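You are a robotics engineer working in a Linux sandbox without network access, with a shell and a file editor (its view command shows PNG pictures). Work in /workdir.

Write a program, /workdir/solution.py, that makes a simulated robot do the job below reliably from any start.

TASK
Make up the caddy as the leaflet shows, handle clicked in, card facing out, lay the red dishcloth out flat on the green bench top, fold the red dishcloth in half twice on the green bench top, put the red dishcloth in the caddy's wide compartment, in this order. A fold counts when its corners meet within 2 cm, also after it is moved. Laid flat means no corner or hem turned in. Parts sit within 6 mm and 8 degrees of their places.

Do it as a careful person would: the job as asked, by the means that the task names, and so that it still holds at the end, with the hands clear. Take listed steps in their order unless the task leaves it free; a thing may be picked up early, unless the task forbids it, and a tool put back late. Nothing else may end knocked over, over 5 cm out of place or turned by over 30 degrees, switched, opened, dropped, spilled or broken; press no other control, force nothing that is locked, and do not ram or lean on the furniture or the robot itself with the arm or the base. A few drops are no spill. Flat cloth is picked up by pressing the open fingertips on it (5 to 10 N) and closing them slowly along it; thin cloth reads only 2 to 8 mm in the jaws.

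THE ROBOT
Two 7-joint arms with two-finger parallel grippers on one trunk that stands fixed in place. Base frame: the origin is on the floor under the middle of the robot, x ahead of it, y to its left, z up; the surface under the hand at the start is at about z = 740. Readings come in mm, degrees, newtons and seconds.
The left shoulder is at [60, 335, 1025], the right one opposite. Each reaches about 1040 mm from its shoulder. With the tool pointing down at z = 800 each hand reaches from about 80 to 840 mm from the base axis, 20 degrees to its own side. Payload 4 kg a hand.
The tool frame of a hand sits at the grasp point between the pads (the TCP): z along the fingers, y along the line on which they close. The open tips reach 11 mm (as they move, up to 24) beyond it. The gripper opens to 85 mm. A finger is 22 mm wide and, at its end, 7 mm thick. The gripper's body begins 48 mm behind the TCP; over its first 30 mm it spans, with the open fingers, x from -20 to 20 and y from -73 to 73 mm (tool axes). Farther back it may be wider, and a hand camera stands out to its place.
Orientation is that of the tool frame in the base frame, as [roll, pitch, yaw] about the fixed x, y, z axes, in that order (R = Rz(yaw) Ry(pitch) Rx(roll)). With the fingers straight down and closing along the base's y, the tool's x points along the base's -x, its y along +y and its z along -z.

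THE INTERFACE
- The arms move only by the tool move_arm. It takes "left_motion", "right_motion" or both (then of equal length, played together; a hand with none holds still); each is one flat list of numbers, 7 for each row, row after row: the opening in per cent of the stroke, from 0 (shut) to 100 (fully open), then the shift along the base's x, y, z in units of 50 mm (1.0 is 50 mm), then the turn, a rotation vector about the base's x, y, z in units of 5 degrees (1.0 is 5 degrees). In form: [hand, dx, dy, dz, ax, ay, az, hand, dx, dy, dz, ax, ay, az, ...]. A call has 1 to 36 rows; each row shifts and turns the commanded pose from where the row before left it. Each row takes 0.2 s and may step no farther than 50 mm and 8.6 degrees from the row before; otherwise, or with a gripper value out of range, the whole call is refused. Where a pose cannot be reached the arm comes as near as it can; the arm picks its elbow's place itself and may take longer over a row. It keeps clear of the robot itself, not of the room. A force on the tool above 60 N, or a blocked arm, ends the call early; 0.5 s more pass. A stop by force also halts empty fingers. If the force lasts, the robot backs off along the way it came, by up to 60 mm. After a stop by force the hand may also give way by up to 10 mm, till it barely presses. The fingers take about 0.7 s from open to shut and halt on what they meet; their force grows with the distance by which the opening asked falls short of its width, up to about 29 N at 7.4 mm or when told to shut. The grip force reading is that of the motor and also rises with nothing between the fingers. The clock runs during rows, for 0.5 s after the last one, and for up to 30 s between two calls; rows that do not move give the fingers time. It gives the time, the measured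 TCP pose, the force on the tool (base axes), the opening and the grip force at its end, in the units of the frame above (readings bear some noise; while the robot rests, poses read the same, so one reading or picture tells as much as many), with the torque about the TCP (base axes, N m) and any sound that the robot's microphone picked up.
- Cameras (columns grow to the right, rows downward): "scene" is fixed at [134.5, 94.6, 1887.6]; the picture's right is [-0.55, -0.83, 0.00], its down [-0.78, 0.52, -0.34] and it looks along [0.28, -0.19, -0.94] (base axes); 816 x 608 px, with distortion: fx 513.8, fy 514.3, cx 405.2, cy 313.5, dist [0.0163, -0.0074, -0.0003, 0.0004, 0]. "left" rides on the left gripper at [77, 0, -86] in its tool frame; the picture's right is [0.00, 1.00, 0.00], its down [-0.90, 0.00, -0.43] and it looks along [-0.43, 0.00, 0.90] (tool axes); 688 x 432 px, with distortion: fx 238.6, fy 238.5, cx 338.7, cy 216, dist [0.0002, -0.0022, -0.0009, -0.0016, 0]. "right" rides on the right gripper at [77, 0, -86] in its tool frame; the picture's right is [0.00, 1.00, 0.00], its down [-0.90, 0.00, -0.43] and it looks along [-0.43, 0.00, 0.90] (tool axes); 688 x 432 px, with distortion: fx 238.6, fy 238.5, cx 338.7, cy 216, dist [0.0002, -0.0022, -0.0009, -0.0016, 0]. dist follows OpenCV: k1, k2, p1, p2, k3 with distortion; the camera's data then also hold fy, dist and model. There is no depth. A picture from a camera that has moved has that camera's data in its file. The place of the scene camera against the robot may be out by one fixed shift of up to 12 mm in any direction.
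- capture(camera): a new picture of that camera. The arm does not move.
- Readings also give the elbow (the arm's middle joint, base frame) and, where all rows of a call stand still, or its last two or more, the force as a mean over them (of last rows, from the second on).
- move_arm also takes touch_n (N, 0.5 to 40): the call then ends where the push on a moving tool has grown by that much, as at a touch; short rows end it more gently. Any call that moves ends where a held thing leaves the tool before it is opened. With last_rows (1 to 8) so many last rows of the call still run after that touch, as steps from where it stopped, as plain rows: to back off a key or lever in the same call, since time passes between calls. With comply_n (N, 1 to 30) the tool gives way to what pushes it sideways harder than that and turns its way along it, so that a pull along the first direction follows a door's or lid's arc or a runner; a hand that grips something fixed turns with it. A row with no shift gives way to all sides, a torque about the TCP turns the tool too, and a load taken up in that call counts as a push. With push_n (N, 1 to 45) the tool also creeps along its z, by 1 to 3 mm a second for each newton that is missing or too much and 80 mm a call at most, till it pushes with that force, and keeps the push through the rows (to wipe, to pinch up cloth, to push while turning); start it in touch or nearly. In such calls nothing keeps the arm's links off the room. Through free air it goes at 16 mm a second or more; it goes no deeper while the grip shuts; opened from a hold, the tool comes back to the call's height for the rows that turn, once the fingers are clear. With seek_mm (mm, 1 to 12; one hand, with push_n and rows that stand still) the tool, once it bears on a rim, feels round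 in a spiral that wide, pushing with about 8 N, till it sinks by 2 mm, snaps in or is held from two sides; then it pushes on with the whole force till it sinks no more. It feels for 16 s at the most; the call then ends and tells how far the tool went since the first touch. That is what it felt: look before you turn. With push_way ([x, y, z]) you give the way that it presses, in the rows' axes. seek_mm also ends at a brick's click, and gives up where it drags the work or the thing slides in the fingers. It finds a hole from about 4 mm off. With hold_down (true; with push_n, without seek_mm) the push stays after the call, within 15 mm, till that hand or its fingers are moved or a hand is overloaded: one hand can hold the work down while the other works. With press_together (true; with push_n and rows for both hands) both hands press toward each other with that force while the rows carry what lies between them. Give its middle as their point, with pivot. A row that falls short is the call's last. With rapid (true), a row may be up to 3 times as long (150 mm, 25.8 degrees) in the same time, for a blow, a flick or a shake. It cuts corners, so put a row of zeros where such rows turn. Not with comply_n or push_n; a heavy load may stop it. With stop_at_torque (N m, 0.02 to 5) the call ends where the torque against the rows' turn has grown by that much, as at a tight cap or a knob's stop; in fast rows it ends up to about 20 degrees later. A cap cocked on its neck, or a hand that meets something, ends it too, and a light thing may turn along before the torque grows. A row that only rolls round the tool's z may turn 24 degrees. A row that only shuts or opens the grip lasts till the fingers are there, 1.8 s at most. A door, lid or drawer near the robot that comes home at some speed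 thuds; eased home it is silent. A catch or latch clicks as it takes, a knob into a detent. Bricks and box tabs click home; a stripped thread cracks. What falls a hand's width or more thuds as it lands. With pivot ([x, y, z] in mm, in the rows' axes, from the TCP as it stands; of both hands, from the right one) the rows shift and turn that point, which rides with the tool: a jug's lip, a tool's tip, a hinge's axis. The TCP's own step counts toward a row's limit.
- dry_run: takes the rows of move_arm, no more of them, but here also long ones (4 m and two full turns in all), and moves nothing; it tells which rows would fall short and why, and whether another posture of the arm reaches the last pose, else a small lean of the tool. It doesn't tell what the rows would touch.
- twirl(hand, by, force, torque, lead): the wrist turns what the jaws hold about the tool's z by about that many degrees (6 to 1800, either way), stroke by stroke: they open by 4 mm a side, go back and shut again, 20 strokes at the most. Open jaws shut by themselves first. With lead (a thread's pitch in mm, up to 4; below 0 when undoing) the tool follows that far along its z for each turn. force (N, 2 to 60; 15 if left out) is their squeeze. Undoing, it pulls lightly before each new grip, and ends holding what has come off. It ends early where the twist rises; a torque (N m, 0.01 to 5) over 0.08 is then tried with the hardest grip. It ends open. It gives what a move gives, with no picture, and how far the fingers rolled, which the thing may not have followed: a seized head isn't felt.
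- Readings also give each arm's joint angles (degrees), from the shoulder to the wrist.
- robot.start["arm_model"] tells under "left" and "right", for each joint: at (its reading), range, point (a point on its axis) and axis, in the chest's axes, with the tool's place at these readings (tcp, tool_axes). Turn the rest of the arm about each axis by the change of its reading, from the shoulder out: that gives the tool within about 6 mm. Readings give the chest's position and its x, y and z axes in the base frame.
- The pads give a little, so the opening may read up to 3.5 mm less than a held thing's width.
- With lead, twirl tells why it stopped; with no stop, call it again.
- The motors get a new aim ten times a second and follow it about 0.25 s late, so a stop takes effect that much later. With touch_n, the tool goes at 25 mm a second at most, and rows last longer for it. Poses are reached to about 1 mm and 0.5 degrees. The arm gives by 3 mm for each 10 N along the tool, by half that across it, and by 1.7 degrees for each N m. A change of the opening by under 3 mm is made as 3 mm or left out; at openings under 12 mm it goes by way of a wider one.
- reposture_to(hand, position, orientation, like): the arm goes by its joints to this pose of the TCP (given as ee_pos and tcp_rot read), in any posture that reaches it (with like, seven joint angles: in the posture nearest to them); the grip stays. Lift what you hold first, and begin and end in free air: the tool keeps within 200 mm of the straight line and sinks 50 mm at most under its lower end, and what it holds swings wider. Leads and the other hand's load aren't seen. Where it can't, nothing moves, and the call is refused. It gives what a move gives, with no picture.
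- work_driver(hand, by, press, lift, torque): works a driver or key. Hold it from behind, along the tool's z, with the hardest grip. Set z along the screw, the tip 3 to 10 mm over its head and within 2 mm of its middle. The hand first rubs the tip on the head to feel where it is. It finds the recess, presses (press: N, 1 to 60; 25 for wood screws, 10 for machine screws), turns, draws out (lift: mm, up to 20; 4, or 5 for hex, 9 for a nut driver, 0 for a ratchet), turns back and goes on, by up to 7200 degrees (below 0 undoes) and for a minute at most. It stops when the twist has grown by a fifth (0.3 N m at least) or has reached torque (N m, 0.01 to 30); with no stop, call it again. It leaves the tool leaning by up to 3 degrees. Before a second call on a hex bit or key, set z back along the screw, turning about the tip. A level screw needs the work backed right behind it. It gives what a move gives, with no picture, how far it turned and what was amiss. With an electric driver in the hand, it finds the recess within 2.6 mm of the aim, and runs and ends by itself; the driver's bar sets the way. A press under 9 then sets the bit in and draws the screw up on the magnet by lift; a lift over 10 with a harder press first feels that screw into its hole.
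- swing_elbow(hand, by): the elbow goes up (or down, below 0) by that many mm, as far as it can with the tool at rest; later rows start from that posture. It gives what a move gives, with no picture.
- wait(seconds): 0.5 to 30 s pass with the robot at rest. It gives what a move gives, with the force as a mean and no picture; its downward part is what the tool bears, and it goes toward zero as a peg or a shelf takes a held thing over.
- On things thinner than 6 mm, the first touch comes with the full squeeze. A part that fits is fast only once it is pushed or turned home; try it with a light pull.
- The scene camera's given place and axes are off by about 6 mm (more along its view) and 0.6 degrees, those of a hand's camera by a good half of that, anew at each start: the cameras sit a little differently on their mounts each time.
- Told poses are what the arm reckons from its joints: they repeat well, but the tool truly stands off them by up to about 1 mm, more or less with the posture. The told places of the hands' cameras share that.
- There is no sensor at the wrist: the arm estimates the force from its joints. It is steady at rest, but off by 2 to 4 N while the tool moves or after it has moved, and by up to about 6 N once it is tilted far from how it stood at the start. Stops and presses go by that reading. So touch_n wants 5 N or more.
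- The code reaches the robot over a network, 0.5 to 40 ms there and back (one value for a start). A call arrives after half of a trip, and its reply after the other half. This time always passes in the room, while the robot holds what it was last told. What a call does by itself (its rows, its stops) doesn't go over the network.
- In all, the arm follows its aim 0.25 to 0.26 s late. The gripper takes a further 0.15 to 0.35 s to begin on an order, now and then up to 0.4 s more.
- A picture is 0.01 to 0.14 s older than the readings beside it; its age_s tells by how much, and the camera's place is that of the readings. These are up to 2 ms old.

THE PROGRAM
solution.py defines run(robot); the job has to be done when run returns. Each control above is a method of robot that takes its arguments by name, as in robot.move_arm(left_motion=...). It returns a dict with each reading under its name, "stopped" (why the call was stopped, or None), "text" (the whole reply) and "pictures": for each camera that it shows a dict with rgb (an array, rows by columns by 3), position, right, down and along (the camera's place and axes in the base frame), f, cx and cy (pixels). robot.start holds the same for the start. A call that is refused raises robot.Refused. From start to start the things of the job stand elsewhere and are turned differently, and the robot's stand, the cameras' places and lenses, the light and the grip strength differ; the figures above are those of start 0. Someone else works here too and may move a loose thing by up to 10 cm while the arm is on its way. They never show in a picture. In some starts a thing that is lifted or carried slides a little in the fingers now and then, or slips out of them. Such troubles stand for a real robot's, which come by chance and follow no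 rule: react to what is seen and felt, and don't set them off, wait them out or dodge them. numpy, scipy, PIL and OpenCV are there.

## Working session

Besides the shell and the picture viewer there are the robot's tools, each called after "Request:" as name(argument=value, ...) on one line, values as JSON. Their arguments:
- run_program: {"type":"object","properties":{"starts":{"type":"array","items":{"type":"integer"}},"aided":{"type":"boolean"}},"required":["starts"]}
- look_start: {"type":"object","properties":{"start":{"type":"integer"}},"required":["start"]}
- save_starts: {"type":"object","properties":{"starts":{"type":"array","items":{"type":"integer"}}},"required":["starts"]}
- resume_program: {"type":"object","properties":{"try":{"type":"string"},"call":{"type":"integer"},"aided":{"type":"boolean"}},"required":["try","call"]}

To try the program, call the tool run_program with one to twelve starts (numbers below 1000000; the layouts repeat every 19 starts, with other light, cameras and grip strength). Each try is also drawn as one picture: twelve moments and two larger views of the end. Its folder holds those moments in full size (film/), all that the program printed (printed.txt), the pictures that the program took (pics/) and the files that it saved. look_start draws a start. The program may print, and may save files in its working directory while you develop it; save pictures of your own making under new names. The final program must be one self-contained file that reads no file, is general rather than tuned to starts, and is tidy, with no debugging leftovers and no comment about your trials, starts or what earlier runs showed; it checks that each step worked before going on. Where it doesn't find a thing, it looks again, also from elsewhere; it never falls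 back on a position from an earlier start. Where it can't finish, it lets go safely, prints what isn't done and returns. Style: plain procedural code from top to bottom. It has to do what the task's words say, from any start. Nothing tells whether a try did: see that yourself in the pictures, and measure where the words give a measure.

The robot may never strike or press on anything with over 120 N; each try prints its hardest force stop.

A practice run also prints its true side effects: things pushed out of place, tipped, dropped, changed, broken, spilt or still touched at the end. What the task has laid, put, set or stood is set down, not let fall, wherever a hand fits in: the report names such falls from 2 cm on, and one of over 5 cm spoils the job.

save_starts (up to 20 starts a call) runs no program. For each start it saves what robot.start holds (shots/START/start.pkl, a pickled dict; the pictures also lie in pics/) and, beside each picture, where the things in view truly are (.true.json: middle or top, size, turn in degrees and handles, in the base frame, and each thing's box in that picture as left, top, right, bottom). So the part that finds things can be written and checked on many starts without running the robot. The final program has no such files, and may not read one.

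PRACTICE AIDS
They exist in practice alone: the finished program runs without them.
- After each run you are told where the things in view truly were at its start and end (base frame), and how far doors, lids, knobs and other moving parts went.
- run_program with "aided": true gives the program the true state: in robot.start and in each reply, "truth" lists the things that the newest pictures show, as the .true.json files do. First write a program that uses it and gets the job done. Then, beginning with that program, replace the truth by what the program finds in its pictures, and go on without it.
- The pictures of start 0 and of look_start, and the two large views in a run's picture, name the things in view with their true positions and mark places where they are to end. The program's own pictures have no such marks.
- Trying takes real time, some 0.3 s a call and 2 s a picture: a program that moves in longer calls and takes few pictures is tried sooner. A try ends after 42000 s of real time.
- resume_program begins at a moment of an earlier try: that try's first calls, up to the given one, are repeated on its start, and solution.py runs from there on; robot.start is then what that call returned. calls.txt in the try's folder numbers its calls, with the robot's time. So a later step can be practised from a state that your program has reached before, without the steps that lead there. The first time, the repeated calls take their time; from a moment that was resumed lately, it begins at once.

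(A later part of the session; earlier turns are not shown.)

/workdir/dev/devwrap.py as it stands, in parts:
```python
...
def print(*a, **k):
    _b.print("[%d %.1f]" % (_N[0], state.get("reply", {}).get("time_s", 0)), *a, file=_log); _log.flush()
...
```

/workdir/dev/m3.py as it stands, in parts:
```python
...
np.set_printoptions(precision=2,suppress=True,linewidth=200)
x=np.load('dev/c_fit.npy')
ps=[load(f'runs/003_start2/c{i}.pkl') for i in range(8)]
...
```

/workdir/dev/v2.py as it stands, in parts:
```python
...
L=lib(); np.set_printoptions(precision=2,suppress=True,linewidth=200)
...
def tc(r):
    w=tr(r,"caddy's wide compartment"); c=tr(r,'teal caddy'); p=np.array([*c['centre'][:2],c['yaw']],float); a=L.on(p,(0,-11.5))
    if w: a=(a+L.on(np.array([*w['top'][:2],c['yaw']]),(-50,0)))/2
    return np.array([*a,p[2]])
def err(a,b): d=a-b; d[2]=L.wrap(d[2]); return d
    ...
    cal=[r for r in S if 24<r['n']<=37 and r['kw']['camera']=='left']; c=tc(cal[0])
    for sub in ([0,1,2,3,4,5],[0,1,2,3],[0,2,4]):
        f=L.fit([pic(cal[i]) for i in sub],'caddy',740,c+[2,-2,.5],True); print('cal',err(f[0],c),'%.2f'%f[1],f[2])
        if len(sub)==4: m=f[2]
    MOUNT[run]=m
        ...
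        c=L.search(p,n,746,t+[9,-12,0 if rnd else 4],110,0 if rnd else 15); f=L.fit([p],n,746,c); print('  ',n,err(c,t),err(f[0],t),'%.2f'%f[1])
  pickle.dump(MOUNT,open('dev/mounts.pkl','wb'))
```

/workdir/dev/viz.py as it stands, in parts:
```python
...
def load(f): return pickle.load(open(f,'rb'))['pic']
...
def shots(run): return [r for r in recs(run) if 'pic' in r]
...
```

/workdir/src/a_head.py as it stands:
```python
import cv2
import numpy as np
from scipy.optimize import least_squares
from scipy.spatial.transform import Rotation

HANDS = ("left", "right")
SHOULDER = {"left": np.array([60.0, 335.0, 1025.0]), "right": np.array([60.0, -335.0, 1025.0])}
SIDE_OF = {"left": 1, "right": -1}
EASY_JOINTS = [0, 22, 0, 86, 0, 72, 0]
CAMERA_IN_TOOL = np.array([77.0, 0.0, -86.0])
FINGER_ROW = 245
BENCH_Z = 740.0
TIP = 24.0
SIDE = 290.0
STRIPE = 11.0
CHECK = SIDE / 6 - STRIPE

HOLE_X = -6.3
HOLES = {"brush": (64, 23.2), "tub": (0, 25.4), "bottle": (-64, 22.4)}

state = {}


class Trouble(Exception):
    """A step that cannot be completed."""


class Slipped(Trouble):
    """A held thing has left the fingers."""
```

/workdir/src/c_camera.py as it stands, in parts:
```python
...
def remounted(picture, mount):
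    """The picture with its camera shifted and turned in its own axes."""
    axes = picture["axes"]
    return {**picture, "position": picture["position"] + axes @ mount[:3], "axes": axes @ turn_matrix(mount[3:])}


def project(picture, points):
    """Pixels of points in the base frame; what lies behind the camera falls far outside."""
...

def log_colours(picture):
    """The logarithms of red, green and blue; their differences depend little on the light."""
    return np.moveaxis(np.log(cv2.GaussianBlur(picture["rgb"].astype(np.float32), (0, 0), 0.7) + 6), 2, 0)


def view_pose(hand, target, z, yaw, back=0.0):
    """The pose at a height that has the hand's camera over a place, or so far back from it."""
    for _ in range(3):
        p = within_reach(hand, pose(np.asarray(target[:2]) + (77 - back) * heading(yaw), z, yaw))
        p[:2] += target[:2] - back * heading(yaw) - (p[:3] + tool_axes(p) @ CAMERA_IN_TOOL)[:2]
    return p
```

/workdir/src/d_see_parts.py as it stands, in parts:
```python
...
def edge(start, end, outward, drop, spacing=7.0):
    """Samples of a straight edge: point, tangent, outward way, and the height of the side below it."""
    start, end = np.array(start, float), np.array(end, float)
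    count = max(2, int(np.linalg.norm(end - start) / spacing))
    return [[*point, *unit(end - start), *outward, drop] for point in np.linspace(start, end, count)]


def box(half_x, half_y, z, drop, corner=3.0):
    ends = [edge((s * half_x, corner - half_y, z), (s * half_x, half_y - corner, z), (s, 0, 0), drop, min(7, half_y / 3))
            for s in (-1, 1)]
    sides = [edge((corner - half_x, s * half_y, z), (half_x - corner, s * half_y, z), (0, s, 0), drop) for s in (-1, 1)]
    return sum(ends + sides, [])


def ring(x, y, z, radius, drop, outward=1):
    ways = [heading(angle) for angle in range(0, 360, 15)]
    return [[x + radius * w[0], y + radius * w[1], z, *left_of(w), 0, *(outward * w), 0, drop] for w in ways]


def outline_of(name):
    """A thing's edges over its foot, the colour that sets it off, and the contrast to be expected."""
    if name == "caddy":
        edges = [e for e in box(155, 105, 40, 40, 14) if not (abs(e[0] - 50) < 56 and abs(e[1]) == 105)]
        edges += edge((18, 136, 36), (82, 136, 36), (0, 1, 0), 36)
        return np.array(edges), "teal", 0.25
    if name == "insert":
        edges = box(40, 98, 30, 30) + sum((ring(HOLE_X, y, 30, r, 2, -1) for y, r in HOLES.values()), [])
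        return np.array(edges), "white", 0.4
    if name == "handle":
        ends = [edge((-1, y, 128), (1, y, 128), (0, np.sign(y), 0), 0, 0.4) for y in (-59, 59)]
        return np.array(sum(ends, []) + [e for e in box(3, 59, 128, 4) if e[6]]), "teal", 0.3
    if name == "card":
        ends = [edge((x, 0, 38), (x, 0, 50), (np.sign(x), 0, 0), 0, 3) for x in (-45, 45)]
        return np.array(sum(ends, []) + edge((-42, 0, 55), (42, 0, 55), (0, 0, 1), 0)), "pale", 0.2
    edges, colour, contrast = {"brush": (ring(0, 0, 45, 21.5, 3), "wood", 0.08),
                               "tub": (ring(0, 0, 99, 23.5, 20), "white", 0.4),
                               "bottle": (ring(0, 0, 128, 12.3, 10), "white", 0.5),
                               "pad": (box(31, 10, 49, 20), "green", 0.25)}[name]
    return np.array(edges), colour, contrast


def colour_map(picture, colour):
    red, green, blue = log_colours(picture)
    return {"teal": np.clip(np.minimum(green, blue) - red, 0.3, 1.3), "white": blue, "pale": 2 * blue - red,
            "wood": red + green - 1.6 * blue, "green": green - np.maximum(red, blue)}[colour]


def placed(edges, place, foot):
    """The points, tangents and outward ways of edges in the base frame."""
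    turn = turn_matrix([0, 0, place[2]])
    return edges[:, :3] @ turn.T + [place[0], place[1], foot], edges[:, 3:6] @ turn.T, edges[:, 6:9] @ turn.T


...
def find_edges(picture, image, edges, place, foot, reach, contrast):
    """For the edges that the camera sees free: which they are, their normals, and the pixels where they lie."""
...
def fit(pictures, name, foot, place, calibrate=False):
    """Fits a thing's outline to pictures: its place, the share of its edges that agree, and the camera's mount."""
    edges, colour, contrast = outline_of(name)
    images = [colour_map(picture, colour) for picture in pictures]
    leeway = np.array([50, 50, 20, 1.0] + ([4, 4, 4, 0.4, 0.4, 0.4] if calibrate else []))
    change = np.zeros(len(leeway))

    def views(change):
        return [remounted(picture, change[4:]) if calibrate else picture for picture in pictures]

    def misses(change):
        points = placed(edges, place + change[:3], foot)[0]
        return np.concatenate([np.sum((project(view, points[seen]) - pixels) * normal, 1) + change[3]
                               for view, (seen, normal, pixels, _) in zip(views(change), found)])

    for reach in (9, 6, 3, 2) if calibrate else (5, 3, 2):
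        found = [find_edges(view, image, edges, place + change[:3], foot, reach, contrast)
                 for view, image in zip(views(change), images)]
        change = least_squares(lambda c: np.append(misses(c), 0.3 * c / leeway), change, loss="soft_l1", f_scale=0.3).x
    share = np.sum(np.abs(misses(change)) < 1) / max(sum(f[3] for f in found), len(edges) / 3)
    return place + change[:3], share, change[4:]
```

```bash
cd /workdir && python - <<'E'
import numpy as np; print(np.load('dev/c_fit.npy').round(2))
s=open('src/d_see_parts.py').read()
a=s.index('def colour_map'); b=s.index('def placed')
s=s[:a]+'''def colour_map(picture, colour):
    """How much each pixel has of a colour, measured against the brightness round it."""
    rgb = cv2.GaussianBlur(picture["rgb"].astype(np.float32), (0, 0), 0.7)
    return rgb @ np.float32(COLOURS[colour]) / (cv2.GaussianBlur(rgb.mean(2), (0, 0), 8) + 10)


'''+s[b:]
s=s.replace('points = placed(edges, place + change[:3], foot)[0]','points = placed(edges, place + change[:3], foot)[0]')
open('src/d_see_parts.py','w').write(s)
s=open('src/a_head.py').read()
s=s.replace('HOLE_X =','COLOURS = {"teal": (-1.15, 0.5, 0.5), "white": (0, 0, 1), "pale": (-0.6, 0, 1.3), "wood": (1, 0, -1.5), "green": (-0.8, 1, -0.2)}\nHOLE_X =')
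open('src/a_head.py','w').write(s)
s=open('src/c_camera.py').read()
a=s.index('def log_colours'); b=s.index('def view_pose')
open('src/c_camera.py','w').write(s[:a]+s[b:])
E
cat > /tmp/d.py <<'E'
import sys; sys.path.insert(0,'/workdir')
from dev.v2 import *
from scipy.optimize import least_squares
for run in ['runs/021_start3','runs/021_start12']+sorted(glob.glob('runs/022*')):
    S=shots(run); cal=[r for r in S if 24<r['n']<=37 and r['kw']['camera']=='left']; c=tc(cal[0]); P=[pic(r) for r in cal]
    E0,col,k=L.outline_of('caddy'); I=[L.colour_map(p,col) for p in P]
    def E(x):
        e=E0.copy(); pk=e[:,2]==36; e[~pk,0]+=e[~pk,6]*x[9]; e[~pk,1]+=e[~pk,7]*x[10]; e[pk,1]+=x[11]; return e
    x=np.zeros(12)
    for reach in (9,6,3,2):
        F=[L.find_edges(L.remounted(p,x[3:9]),im,E(x),c+x[:3],740,reach,k) for p,im in zip(P,I)]
        def res(x):
            pts=L.placed(E(x),c+x[:3],740)[0]
            return np.concatenate([np.sum((L.project(L.remounted(p,x[3:9]),pts[f[0]])-f[2])*f[1],1) for p,f in zip(P,F)])
        r=least_squares(res,x,loss='soft_l1',f_scale=.3); x=r.x
    print(run,x,len(r.fun),sum(f[3] for f in F),np.median(abs(r.fun)).round(3))
E
python /tmp/d.py
```

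```text
[-4.0700e+00 -1.5100e+00 -6.9300e+00 -1.1000e-01  3.8000e-01 -3.6000e-01
  4.8723e+02 -2.3859e+02  6.3630e+01  1.5530e+02  1.0530e+02  7.8000e+02]
runs/021_start3 [-0.26  0.12  1.09 -0.05  1.75  4.68  0.05  0.54 -0.5  -1.6  -1.19 -1.5 ] 351 351 0.155
runs/021_start12 [-0.52 -0.31  7.18  8.42  3.19  7.73 -0.27  3.   -6.13 -0.89 -0.62 -0.79] 361 361 0.147
runs/022_start10 [ 0.3   0.27 -0.22 -0.48 -1.28 -4.01 -0.13  0.28 -0.05 -0.66 -0.55 -0.88] 355 356 0.166
runs/022_start13 [ 0.75  0.14  0.05 -0.64  0.86  1.14 -0.2   0.24  0.04 -1.23 -0.87 -1.21] 348 349 0.149
runs/022_start18 [-0.4   1.21  0.73 -0.77  1.62  2.26 -0.34  0.16 -0.46 -0.72 -0.5  -0.95] 342 342 0.109
runs/022_start8 [-0.35  0.31  0.17  1.05  0.11 -3.27  0.06 -0.13 -0.29 -0.93 -0.58 -1.21] 357 357 0.104
```

```bash
cd /workdir && python - <<'E'
s=open('src/d_see_parts.py').read()
s=s.replace('box(155, 105, 40, 40, 14) if not (abs(e[0] - 50) < 56 and abs(e[1]) == 105)]','box(154.3, 104.5, 40, 40, 14) if not (abs(e[0] - 50) < 56 and e[7])]').replace('edge((18, 136, 36), (82, 136, 36)','edge((18, 135.2, 36), (82, 135.2, 36)')
s=s.replace('0.3 * c / leeway','c / leeway').replace('[50, 50, 20, 1.0] + ([4, 4, 4, 0.4, 0.4, 0.4]','[200, 200, 50, 1.0] + ([3, 3, 3, 0.2, 0.2, 0.2]')
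s=s.replace('(ring(0, 0, 45, 21.5, 3), "wood", 0.08)','(ring(0, 0, 45, 21.5, 3), "wood", 0.1)')
a=s.index("        ends = [edge((-1, y, 128)"); b=s.index('    if name == "card"')
s=s[:a]+'''        ends = [edge((-1, y, 128), (1, y, 128), (0, np.sign(y), 0), 0, 0.3) for y in (-59, 59)]
        return np.array(sum(ends, []) + [e for e in box(3, 59, 128, 4) if e[6]]), "teal", 0.3
'''+s[b:]
open('src/d_see_parts.py','w').write(s)
s=open('dev/v2.py').read()
s=s.replace("for sub in ([0,1,2,3,4,5],[0,1,2,3],[0,2,4]):","for sub in ([0,1,2,3,4,5],):").replace("len(sub)==4","1")
s=s.replace("  pickle.dump","""    hov=[int(l.split()[0][1:]) for l in open(run+'/log.txt') if '] hover' in l]
    for r in S:
        if r['n'] in hov: t=tc(r); f=L.fit([L.remounted(pic(r),m)],'caddy',740,t+[1,-1,.3]); print('     hover',r['n'],err(f[0],t),'%.2f'%f[1],end='')
    print()
  pickle.dump""")
open('dev/v2.py','w').write(s)
E
python dev/v2.py
```

```text
## runs/021_start3
survey [-0.19 -2.37 -0.57] [-2.09 -2.44 -0.47] 0.58 1.6s
cal [-0.12  0.3   0.61] 1.00 [-0.23  2.18  3.58 -0.    0.26 -0.06]
survey insert [0.   0.   0.33]
   insert [1.5  0.   0.67] [ 0.99 -0.14  0.34] 0.99
   handle [  1.5 -12.    1. ] [  2.43 -11.42   0.39] 0.92
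     hover 49 [-0.85 -1.71  0.63] 0.79     hover 68 [1.12 0.17 0.53] 0.97
## runs/021_start12
survey [ 2.81  2.09 -1.  ] [ 4.22  4.57 -0.16] 0.78 1.0s
cal [-0.53 -0.47  0.36] 1.00 [ 3.    3.98  8.33 -0.21  0.01  0.  ]
survey insert [-1.  -0.5 -1. ]
   insert [ 0.   -1.5   0.67] [ 0.05 -1.01  0.19] 1.00
   handle [  1.5 -13.5   1. ] [  1.06 -12.6    0.24] 0.91
     hover 49 [-1.07 -0.64  0.18] 0.76     hover 68 [ 0.45 -0.21  0.3 ] 0.97
## runs/022_start10
survey [-3.38 -0.28  0.57] [-2.78 -1.71 -0.38] 0.89 0.9s
cal [ 0.34  0.33 -0.31] 0.99 [-0.37 -1.19 -3.99 -0.11  0.2   0.02]
survey insert [-1.    0.5  -0.67]
   insert [ 0.  0. -1.] [-0.14  0.45 -0.14] 1.00
   handle [ -1.5 -12.    1. ] [ -0.89 -11.81  -0.12] 0.92
   brush [0. 0. 0.] [ 0.48  0.7  -6.43] 1.00
   tub [0. 0. 0.] [ 0.21 -0.07 -0.05] 1.00
   bottle [-1.5 -1.5  0. ] [-0.13 -0.67 -0.43] 1.00
   card [ 0.  -1.5 -1. ] [ 0.92  0.05 -0.1 ] 1.00
   pad [ 0.   0.  -3.5] [ 0.2  -0.48 -0.19] 1.00
     hover 49 [ 0.4  -1.34 -0.25] 0.87     hover 78 [0.14 0.24 0.1 ] 1.00     hover 98 [-0.45  0.49 -0.04] 0.81     hover 117 [-0.41  0.31 -0.08] 0.73     hover 146 [-0.24  0.93 -0.49] 0.65     hover 165 [-0.61 -0.77 -0.54] 1.00     hover 186 [ 0.86  0.35 -0.21] 0.95
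## runs/022_start13
survey [-2.35  1.48  0.14] [ 0.27  1.06 -0.76] 0.96 0.9s
cal [0.7  0.12 0.07] 0.99 [-0.46  1.22  0.82 -0.17  0.23  0.02]
survey insert [0.5  0.5  0.33]
   insert [ 1.5  0.  -1. ] [ 1.25  0.63 -0.4 ] 1.00
   handle [ -1.5 -12.    1. ] [ -0.42 -11.49  -0.23] 0.92
   brush [1.5 0.  0. ] [ 2.12  0.08 -8.56] 1.00
   tub [1.5 0.  0. ] [ 2.03 -0.43 -0.1 ] 1.00
   bottle [1.5 0.  0. ] [ 1.42  0.29 -0.01] 1.00
   card [ 0.  -1.5 -1. ] [ 0.96  0.39 -0.29] 1.00
   pad [ 1.5  1.5 -3.5] [ 1.81  0.88 -0.38] 1.00
     hover 49 [ 2.   -1.28  0.19] 0.79     hover 78 [ 1.52  2.   -0.39] 0.99     hover 98 [ 1.9  -1.43 -0.47] 0.79     hover 117 [ 1.71  0.18 -0.44] 0.70     hover 146 [ 1.67  0.64 -0.29] 0.63     hover 165 [ 1.5  -0.87 -0.25] 1.00     hover 184 [ 2.17  1.68 -0.27] 0.98
## runs/022_start18
survey [-5.71  1.56  0.57] [-3.18  1.76 -0.27] 0.79 0.9s
cal [-0.33  1.29  0.61] 1.00 [-0.82  1.62  2.15 -0.35  0.08 -0.36]
survey insert [-2.5   1.   -0.67]
   insert [-1.5   0.    0.67] [-1.43  0.47  0.09] 1.00
   handle [ -3. -12.   1.] [ -1.68 -12.24   0.13] 0.94
   brush [-1.5  1.5  0. ] [-0.95  0.86 -4.37] 0.88
   tub [-1.5  0.   0. ] [-1.2   0.35 -0.03] 1.00
   bottle [-1.5  0.   0. ] [-0.78  0.37 -0.09] 1.00
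   card [-1.5  1.5 -1. ] [-1.28  0.07  0.1 ] 1.00
   pad [ 0.   0.  -3.5] [-0.71  0.3  -0.04] 1.00
     hover 49 [ -0.79 -52.23   0.43] 0.81     hover 78 [ 0.48  1.26 -0.05] 0.99     hover 98 [-0.04  1.1   0.4 ] 0.83     hover 117 [0.07 1.54 0.29] 0.69     hover 146 [-0.21  2.2  -0.07] 0.66     hover 165 [-1.23  1.4  -0.02] 1.00
## runs/022_start8
survey [-2.49 -0.2  -1.57] [0.45 4.41 0.24] 1.00 0.9s
cal [-0.36  0.3   0.13] 0.99 [ 0.65  0.16 -3.33  0.06 -0.08 -0.25]
survey insert [0.   0.   0.33]
   insert [ 0.   -1.5   0.67] [ 0.23 -0.94  0.1 ] 1.00
   handle [  0. -12.   1.] [  0.67 -11.83   0.02] 0.95
   brush [-1.5 -1.5  0. ] [-0.18 -0.68  8.57] 1.00
   tub [0. 0. 0.] [ 0.48 -0.06 -0.04] 1.00
   bottle [-1.5  0.   0. ] [-0.49  0.   -0.14] 1.00
   card [-1.5  0.  -1. ] [-0.34  0.03  0.01] 1.00
   pad [ 0.  -1.5 -3.5] [-0.61 -0.27 -0.22] 1.00
     hover 49 [-0.5  -1.52  0.31] 0.81     hover 78 [0.83 0.21 0.12] 1.00     hover 98 [ 0.31 -0.11  0.01] 0.83     hover 117 [ 0.51  0.37 -0.03] 0.75     hover 146 [-0.53  0.31  0.54] 0.64     hover 165 [-1.17 -0.11  0.45] 1.00     hover 184 [-1.64 -1.1   0.57] 0.95
```

```bash
cd /workdir; ls; ls src dev; cat src/a_head.py src/b_motion.py
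```

```text
dev
pics
runs
shots
solution.py
src
start0
dev:
build.py
c_fit.npy
calls.py
cl.py
common.py
devwrap.py
e1.py
e10.py
e11.py
e12.py
e13.py
e14.py
e15.py
e16.py
e2.py
e3.py
e4.py
e5.py
e6.py
e7.py
e8.py
e9.py
lib0.py
m1.py
m2.py
m3.py
m4.py
mock.py
mounts.pkl
old_see.py
pp.py
raw.py
t_fit.npy
v1.py
v2.py
viz.py

src:
a_head.py
b_motion.py
c_camera.py
d_see_parts.py
f_see_cloth.py
g_cloth.py
import cv2
import numpy as np
from scipy.optimize import least_squares
from scipy.spatial.transform import Rotation

HANDS = ("left", "right")
SHOULDER = {"left": np.array([60.0, 335.0, 1025.0]), "right": np.array([60.0, -335.0, 1025.0])}
SIDE_OF = {"left": 1, "right": -1}
EASY_JOINTS = [0, 22, 0, 86, 0, 72, 0]
CAMERA_IN_TOOL = np.array([77.0, 0.0, -86.0])
FINGER_ROW = 245
BENCH_Z = 740.0
TIP = 24.0
SIDE = 290.0
STRIPE = 11.0
CHECK = SIDE / 6 - STRIPE

COLOURS = {"teal": (-1.15, 0.5, 0.5), "white": (0, 0, 1), "pale": (-0.6, 0, 1.3), "wood": (1, 0, -1.5), "green": (-0.8, 1, -0.2)}
HOLE_X = -6.3
HOLES = {"brush": (64, 23.2), "tub": (0, 25.4), "bottle": (-64, 22.4)}

state = {}


class Trouble(Exception):
    """A step that cannot be completed."""


class Slipped(Trouble):
    """A held thing has left the fingers."""


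# ---------------------------------------------------------------- geometry

def unit(v):
    v = np.asarray(v, float)
    return v / max(np.linalg.norm(v), 1e-9)


def heading(angle):
    return np.array([np.cos(np.radians(angle)), np.sin(np.radians(angle))])


def left_of(way):
    return np.array([-way[1], way[0]])


def angle_of(v):
    return float(np.degrees(np.arctan2(v[1], v[0])))


def wrap(angle, period=360.0):
    return (angle + period / 2) % period - period / 2


def turn_matrix(vector):
    return Rotation.from_rotvec(vector, degrees=True).as_matrix()


def pose(xy, z, yaw, lean=(0.0, 0.0)):
    """A tool pose: place, yaw, and the lean of the fingers towards x and y in degrees."""
    return np.array([xy[0], xy[1], z, yaw, lean[0], lean[1]], float)


def tool_axes(p):
    return turn_matrix([p[5], -p[4], 0]) @ turn_matrix([0, 0, p[3]]) @ np.diag([-1.0, 1.0, -1.0])


def shifted(p, dxy=(0.0, 0.0), dz=0.0):
    return p + np.array([dxy[0], dxy[1], dz, 0, 0, 0])


def at_height(p, z):
    return shifted(p, dz=z - p[2])


# ---------------------------------------------------------------- arms

def other(hand):
    return "right" if hand == "left" else "left"


def note(reply):
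    """Keeps a reply's readings and follows each tool's yaw without wrapping it."""
    state["reply"] = reply
    for hand in HANDS:
        axes = Rotation.from_euler("xyz", reply[hand + "_tcp_rot"], degrees=True).as_matrix()
        lean = unit(axes[:2, 2]) * np.degrees(np.arccos(np.clip(-axes[2, 2], -1, 1)))
        upright = turn_matrix([-lean[1], lean[0], 0]) @ axes
        place = np.array(reply[hand + "_ee_pos"], float)
        expected = easy_yaw(hand, place) - SIDE_OF[hand] * reply[hand + "_joint angles"][6]
        yaw = expected + wrap(angle_of(-upright[:2, 0]) - expected)
        state[hand] = pose(place, place[2], yaw, lean)
    return reply


def here(hand):
    return state[hand].copy()


def width(hand):
    return state["reply"][hand + "_width"]


def force(hand):
    return np.array(state["reply"][hand + "_wrist_force"], float)


def row(hand, start, end, opening=None):
    turn = Rotation.from_matrix(tool_axes(end) @ tool_axes(start).T).as_rotvec(degrees=True)
    opening = state["opening"][hand] if opening is None else opening
    return [min(100.0, opening / 0.85), *((end - start)[:3] / 50), *(turn / 5)]


def play(rows, **options):
    """Plays rows for one or both hands, up to the first stop."""
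    count = len(next(iter(rows.values())))
    calls = -(-count // 36)
    for part in np.array_split(np.arange(count), calls):
        motion = {hand + "_motion": [float(v) for i in part for v in rows[hand][i]] for hand in rows}
        reply = note(state["robot"].move_arm(**motion, **options))
        if reply["stopped"]:
            break
    return reply


def move_both(paths, speed=220.0, turn=40.0, **options):
    """Moves the hands through equally long lists of poses, in step, at mm/s and degrees/s."""
    steps = {hand: [here(hand)] for hand in paths}
    for leg in zip(*paths.values()):
        ways = [end - steps[hand][-1] for hand, end in zip(paths, leg)]
        seconds = max(max(np.linalg.norm(w[:3]) / speed, np.linalg.norm(w[3:]) / turn) for w in ways)
        for hand, end in zip(paths, leg):
            steps[hand] += list(np.linspace(steps[hand][-1], end, max(1, int(np.ceil(seconds / 0.2))) + 1)[1:])
    while True:
        reply = play({h: [row(h, a, b) for a, b in zip(s, s[1:])] for h, s in steps.items()}, **options)
        check_holds()
        if "left the tool" not in (reply["stopped"] or ""):
            break
        done = int(np.argmin(sum(np.linalg.norm(np.array(s[1:]) - here(h), axis=1) for h, s in steps.items())))
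        steps = {h: [here(h)] + s[min(done + 2, len(s) - 1):] for h, s in steps.items()}
    if not options:
        for hand in paths:
            if np.linalg.norm((here(hand) - steps[hand][-1])[:3]) > 12:
                raise Trouble(f"the {hand} arm did not get where it was sent")
    return reply


def check_holds():
    """Raises Slipped if a hand that should hold something has shut on nothing."""
    for hand, least in list(state["holds"].items()):
        if width(hand) < least:
            del state["holds"][hand]
            raise Slipped(f"the {hand} hand lost its hold")


def move(hand, *poses, **options):
    return move_both({hand: poses}, **options)


def set_opening(hand, opening):
    """The opening that the hand's next rows ask for."""
    state["opening"][hand] = opening


def grip(hands, opening, step=85.0, **options):
    """Brings the fingers to an opening, by at least the step in each row."""
    hands = [hands] if isinstance(hands, str) else hands
    count = max(1, int(min(abs(state["opening"][h] - opening) for h in hands) / step))
    plan = {}
    for hand in hands:
        openings = np.linspace(state["opening"][hand], opening, count + 1)[1:]
        plan[hand] = [row(hand, here(hand), here(hand), w) for w in openings]
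        set_opening(hand, opening)
        state["holds"].pop(hand, None)
    return play(plan, **options)


def easy_yaw(hand, xy):
    """The yaw at which the last joint is in the middle of its range."""
    return angle_of(np.asarray(xy[:2]) - SHOULDER[hand][:2]) + 180


def nearest_yaw(hand, xy, yaw, period=180.0, near=None):
    """Of the yaws that differ by the period, the comfortable one nearest to the present one."""
    near = here(hand)[3] if near is None else near
    choices = [yaw + period * k for k in range(-8, 9)]
    return min(choices, key=lambda y: abs(y - near) + 100 * max(0, abs(y - easy_yaw(hand, xy)) - 140))


def stretch_of(hand, p):
    """Distance from shoulder to wrist; the arm is straight at 735 mm."""
    return np.linalg.norm(p[:3] - 310 * tool_axes(p)[:, 2] - SHOULDER[hand])


def within_reach(hand, p, limit=690.0):
    """The pose, leaned away from the shoulder as far as the reach needs."""
    away = unit(p[:2] - SHOULDER[hand][:2])
    p = p.copy()
    for _ in range(30):
        if stretch_of(hand, p) <= limit:
            break
        p[4:] += 2 * away
    return p


def rest_pose(hand):
    place = SHOULDER[hand][:2] + [450, 0]
    return pose(place, 1020, easy_yaw(hand, place))


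def ready_arm(hand):
    """Brings an arm to an easy posture, with the elbow up and the last joint centred."""
    p = rest_pose(hand)
    turn = Rotation.from_matrix(tool_axes(p)).as_euler("xyz", degrees=True)
    note(state["robot"].reposture_to(hand=hand, position=p[:3].tolist(), orientation=turn.tolist(), like=EASY_JOINTS))
```

```bash
cd /workdir; cat src/c_camera.py src/d_see_parts.py
```

```text
# ---------------------------------------------------------------- cameras

def take(camera):
    """A new picture, with the camera's place and axes corrected for how it sits on its mount."""
    picture = dict(state["robot"].capture(camera=camera)["pictures"][camera])
    picture["position"] = np.asarray(picture["position"], float)
    picture["axes"] = np.stack([picture[k] for k in ("right", "down", "along")], 1)
    return remounted(picture, state["mount"][camera])


def remounted(picture, mount):
    """The picture with its camera shifted and turned in its own axes."""
    axes = picture["axes"]
    return {**picture, "position": picture["position"] + axes @ mount[:3], "axes": axes @ turn_matrix(mount[3:])}


def project(picture, points):
    """Pixels of points in the base frame; what lies behind the camera falls far outside."""
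    local = (np.asarray(points, float) - picture["position"]) @ picture["axes"]
    depth = np.maximum(local[..., 2], 1e-3)
    x, y = np.clip(local[..., 0] / depth, -3, 3), np.clip(local[..., 1] / depth, -3, 3)
    k1, k2, p1, p2, k3 = picture["dist"]
    r2 = np.minimum(x * x + y * y, 4.0)
    gain = 1 + r2 * (k1 + r2 * (k2 + r2 * k3))
    u = picture["cx"] + picture["f"] * (x * gain + 2 * p1 * x * y + p2 * (r2 + 2 * x * x))
    v = picture["cy"] + picture["fy"] * (y * gain + p1 * (r2 + 2 * y * y) + 2 * p2 * x * y)
    return np.stack([u, v], -1)


def plan_view(picture, image, middle, half, z, step=1.0, unseen=0.0):
    """An image laid onto a level plane; rows run along y and columns along x."""
    ticks = np.arange(-half, half + step / 2, step)
    x, y = np.meshgrid(middle[0] + ticks, middle[1] + ticks)
    uv = project(picture, np.stack([x, y, np.full_like(x, z)], -1)).astype(np.float32)
    return cv2.remap(image, uv[..., 0], uv[..., 1], cv2.INTER_LINEAR, borderValue=unseen)


def view_pose(hand, target, z, yaw, back=0.0):
    """The pose at a height that has the hand's camera over a place, or so far back from it."""
    for _ in range(3):
        p = within_reach(hand, pose(np.asarray(target[:2]) + (77 - back) * heading(yaw), z, yaw))
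        p[:2] += target[:2] - back * heading(yaw) - (p[:3] + tool_axes(p) @ CAMERA_IN_TOOL)[:2]
    return p


# ---------------------------------------------------------------- seeing rigid things

def on(place, xy):
    """A point or points of a thing's own frame on the bench; a place is x, y and yaw."""
    xy = np.asarray(xy, float)
    return place[:2] + xy[..., :1] * heading(place[2]) + xy[..., 1:2] * heading(place[2] + 90)


def edge(start, end, outward, drop, spacing=7.0):
    """Samples of a straight edge: point, tangent, outward way, and the height of the side below it."""
    start, end = np.array(start, float), np.array(end, float)
    count = max(2, int(np.linalg.norm(end - start) / spacing))
    return [[*point, *unit(end - start), *outward, drop] for point in np.linspace(start, end, count)]


def box(half_x, half_y, z, drop, corner=3.0):
    ends = [edge((s * half_x, corner - half_y, z), (s * half_x, half_y - corner, z), (s, 0, 0), drop, min(7, half_y / 3))
            for s in (-1, 1)]
    sides = [edge((corner - half_x, s * half_y, z), (half_x - corner, s * half_y, z), (0, s, 0), drop) for s in (-1, 1)]
    return sum(ends + sides, [])


def ring(x, y, z, radius, drop, outward=1):
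    ways = [heading(angle) for angle in range(0, 360, 15)]
    return [[x + radius * w[0], y + radius * w[1], z, *left_of(w), 0, *(outward * w), 0, drop] for w in ways]


def outline_of(name):
    """A thing's edges over its foot, the colour that sets it off, and the contrast to be expected."""
    if name == "caddy":
        edges = [e for e in box(154.3, 104.5, 40, 40, 14) if not (abs(e[0] - 50) < 56 and e[7])]
        edges += edge((18, 135.2, 36), (82, 135.2, 36), (0, 1, 0), 36)
        return np.array(edges), "teal", 0.25
    if name == "insert":
        edges = box(40, 98, 30, 30) + sum((ring(HOLE_X, y, 30, r, 2, -1) for y, r in HOLES.values()), [])
        return np.array(edges), "white", 0.4
    if name == "handle":
        ends = [edge((-1, y, 128), (1, y, 128), (0, np.sign(y), 0), 0, 0.3) for y in (-59, 59)]
        return np.array(sum(ends, []) + [e for e in box(3, 59, 128, 4) if e[6]]), "teal", 0.3
    if name == "card":
        ends = [edge((x, 0, 38), (x, 0, 50), (np.sign(x), 0, 0), 0, 3) for x in (-45, 45)]
        return np.array(sum(ends, []) + edge((-42, 0, 55), (42, 0, 55), (0, 0, 1), 0)), "pale", 0.2
    edges, colour, contrast = {"brush": (ring(0, 0, 45, 21.5, 3), "wood", 0.1),
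                               "tub": (ring(0, 0, 99, 23.5, 20), "white", 0.4),
                               "bottle": (ring(0, 0, 128, 12.3, 10), "white", 0.5),
                               "pad": (box(31, 10, 49, 20), "green", 0.25)}[name]
    return np.array(edges), colour, contrast


def colour_map(picture, colour):
    """How much each pixel has of a colour, measured against the brightness round it."""
    rgb = cv2.GaussianBlur(picture["rgb"].astype(np.float32), (0, 0), 0.7)
    return rgb @ np.float32(COLOURS[colour]) / (cv2.GaussianBlur(rgb.mean(2), (0, 0), 8) + 10)


def placed(edges, place, foot):
    """The points, tangents and outward ways of edges in the base frame."""
    turn = turn_matrix([0, 0, place[2]])
    return edges[:, :3] @ turn.T + [place[0], place[1], foot], edges[:, 3:6] @ turn.T, edges[:, 6:9] @ turn.T


def search(picture, name, foot, near, radius, turn):
    """The place, within a radius and a turn of another, at which a thing's outline shows best."""
    edges, colour, contrast = outline_of(name)
    image = colour_map(picture, colour)
    size = np.linalg.norm(edges[:, :2], axis=1).max()
    step = 4.0 if size > 150 else 1.5
    margin, count = int(size / step) + 4, 2 * int(radius / step) + 1
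    half = (margin + count // 2) * step
    plans, best = {}, (-1.0, near)

    def window(point):
        z = round(point[2])
        if z not in plans:
            plans[z] = plan_view(picture, image, near, half, z, step, np.nan)
        j, i = margin + np.round(point[:2] / step).astype(int)
        return plans[z][i:i + count, j:j + count]

    for yaw in near[2] + np.linspace(-turn, turn, 2 * int(np.radians(turn) * size / step / 2) + 1):
        points, _, outward = placed(edges[::1 + len(edges) // 80], [0, 0, yaw], foot)
        steps = [window(p - 1.6 * step * w) - window(p + 1.6 * step * w) for p, w in zip(points, outward)]
        score = np.nan_to_num(np.clip(np.array(steps) / contrast, -1, 1)).mean(0)
        i, j = np.unravel_index(score.argmax(), score.shape)
        if score[i, j] > best[0]:
            best = score[i, j], np.array([*(near[:2] + step * (np.array([j, i]) - count // 2)), yaw])
    return best[1]


def find_edges(picture, image, edges, place, foot, reach, contrast):
    """For the edges that the camera sees free: which they are, their normals, and the pixels where they lie."""
    points, tangent, outward = placed(edges, place, foot)
    pixels = project(picture, points)
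    normal = (project(picture, points + tangent) - pixels)[:, ::-1] * [1, -1]
    normal *= np.sign(np.sum(normal * (project(picture, points + outward) - pixels), 1))[:, None]
    normal /= np.linalg.norm(normal, axis=1)[:, None] + 1e-9
    to_camera = picture["position"] - points
    free = edges[:, 9] * np.sum(to_camera * outward, 1) < 0.6 * to_camera[:, 2]
    free &= (np.abs(pixels[:, 0] - picture["cx"]) < 330) & (pixels[:, 1] > 5) & (pixels[:, 1] < FINGER_ROW)
    ticks = np.arange(-reach - 1, reach + 1.1, 0.25)
    lines = (pixels[:, None] + ticks[:, None] * normal[:, None]).astype(np.float32)
    profile = cv2.remap(image, lines[..., 0], lines[..., 1], cv2.INTER_CUBIC)
    fall, ticks = profile[:, :-8] - profile[:, 8:], ticks[4:-4]
    peak = fall.argmax(1)
    weights = np.clip(fall - 0.7 * fall.max(1)[:, None], 1e-9, None) * (np.abs(ticks - ticks[peak, None]) < 2)
    seen = free & (fall.max(1) > 0.3 * contrast) & (peak > 0) & (peak < len(ticks) - 1)
    offset = weights @ ticks / weights.sum(1)
    return seen, normal[seen], (pixels + offset[:, None] * normal)[seen], free.sum()


def fit(pictures, name, foot, place, calibrate=False):
    """Fits a thing's outline to pictures: its place, the share of its edges that agree, and the camera's mount."""
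    edges, colour, contrast = outline_of(name)
    images = [colour_map(picture, colour) for picture in pictures]
    leeway = np.array([200, 200, 50, 1.0] + ([3, 3, 3, 0.2, 0.2, 0.2] if calibrate else []))
    change = np.zeros(len(leeway))

    def views(change):
        return [remounted(picture, change[4:]) if calibrate else picture for picture in pictures]

    def misses(change):
        points = placed(edges, place + change[:3], foot)[0]
        return np.concatenate([np.sum((project(view, points[seen]) - pixels) * normal, 1) + change[3]
                               for view, (seen, normal, pixels, _) in zip(views(change), found)])

    for reach in (9, 6, 3, 2) if calibrate else (5, 3, 2):
        found = [find_edges(view, image, edges, place + change[:3], foot, reach, contrast)
                 for view, image in zip(views(change), images)]
        change = least_squares(lambda c: np.append(misses(c), c / leeway), change, loss="soft_l1", f_scale=0.3).x
    share = np.sum(np.abs(misses(change)) < 1) / max(sum(f[3] for f in found), len(edges) / 3)
    return place + change[:3], share, change[4:]
```

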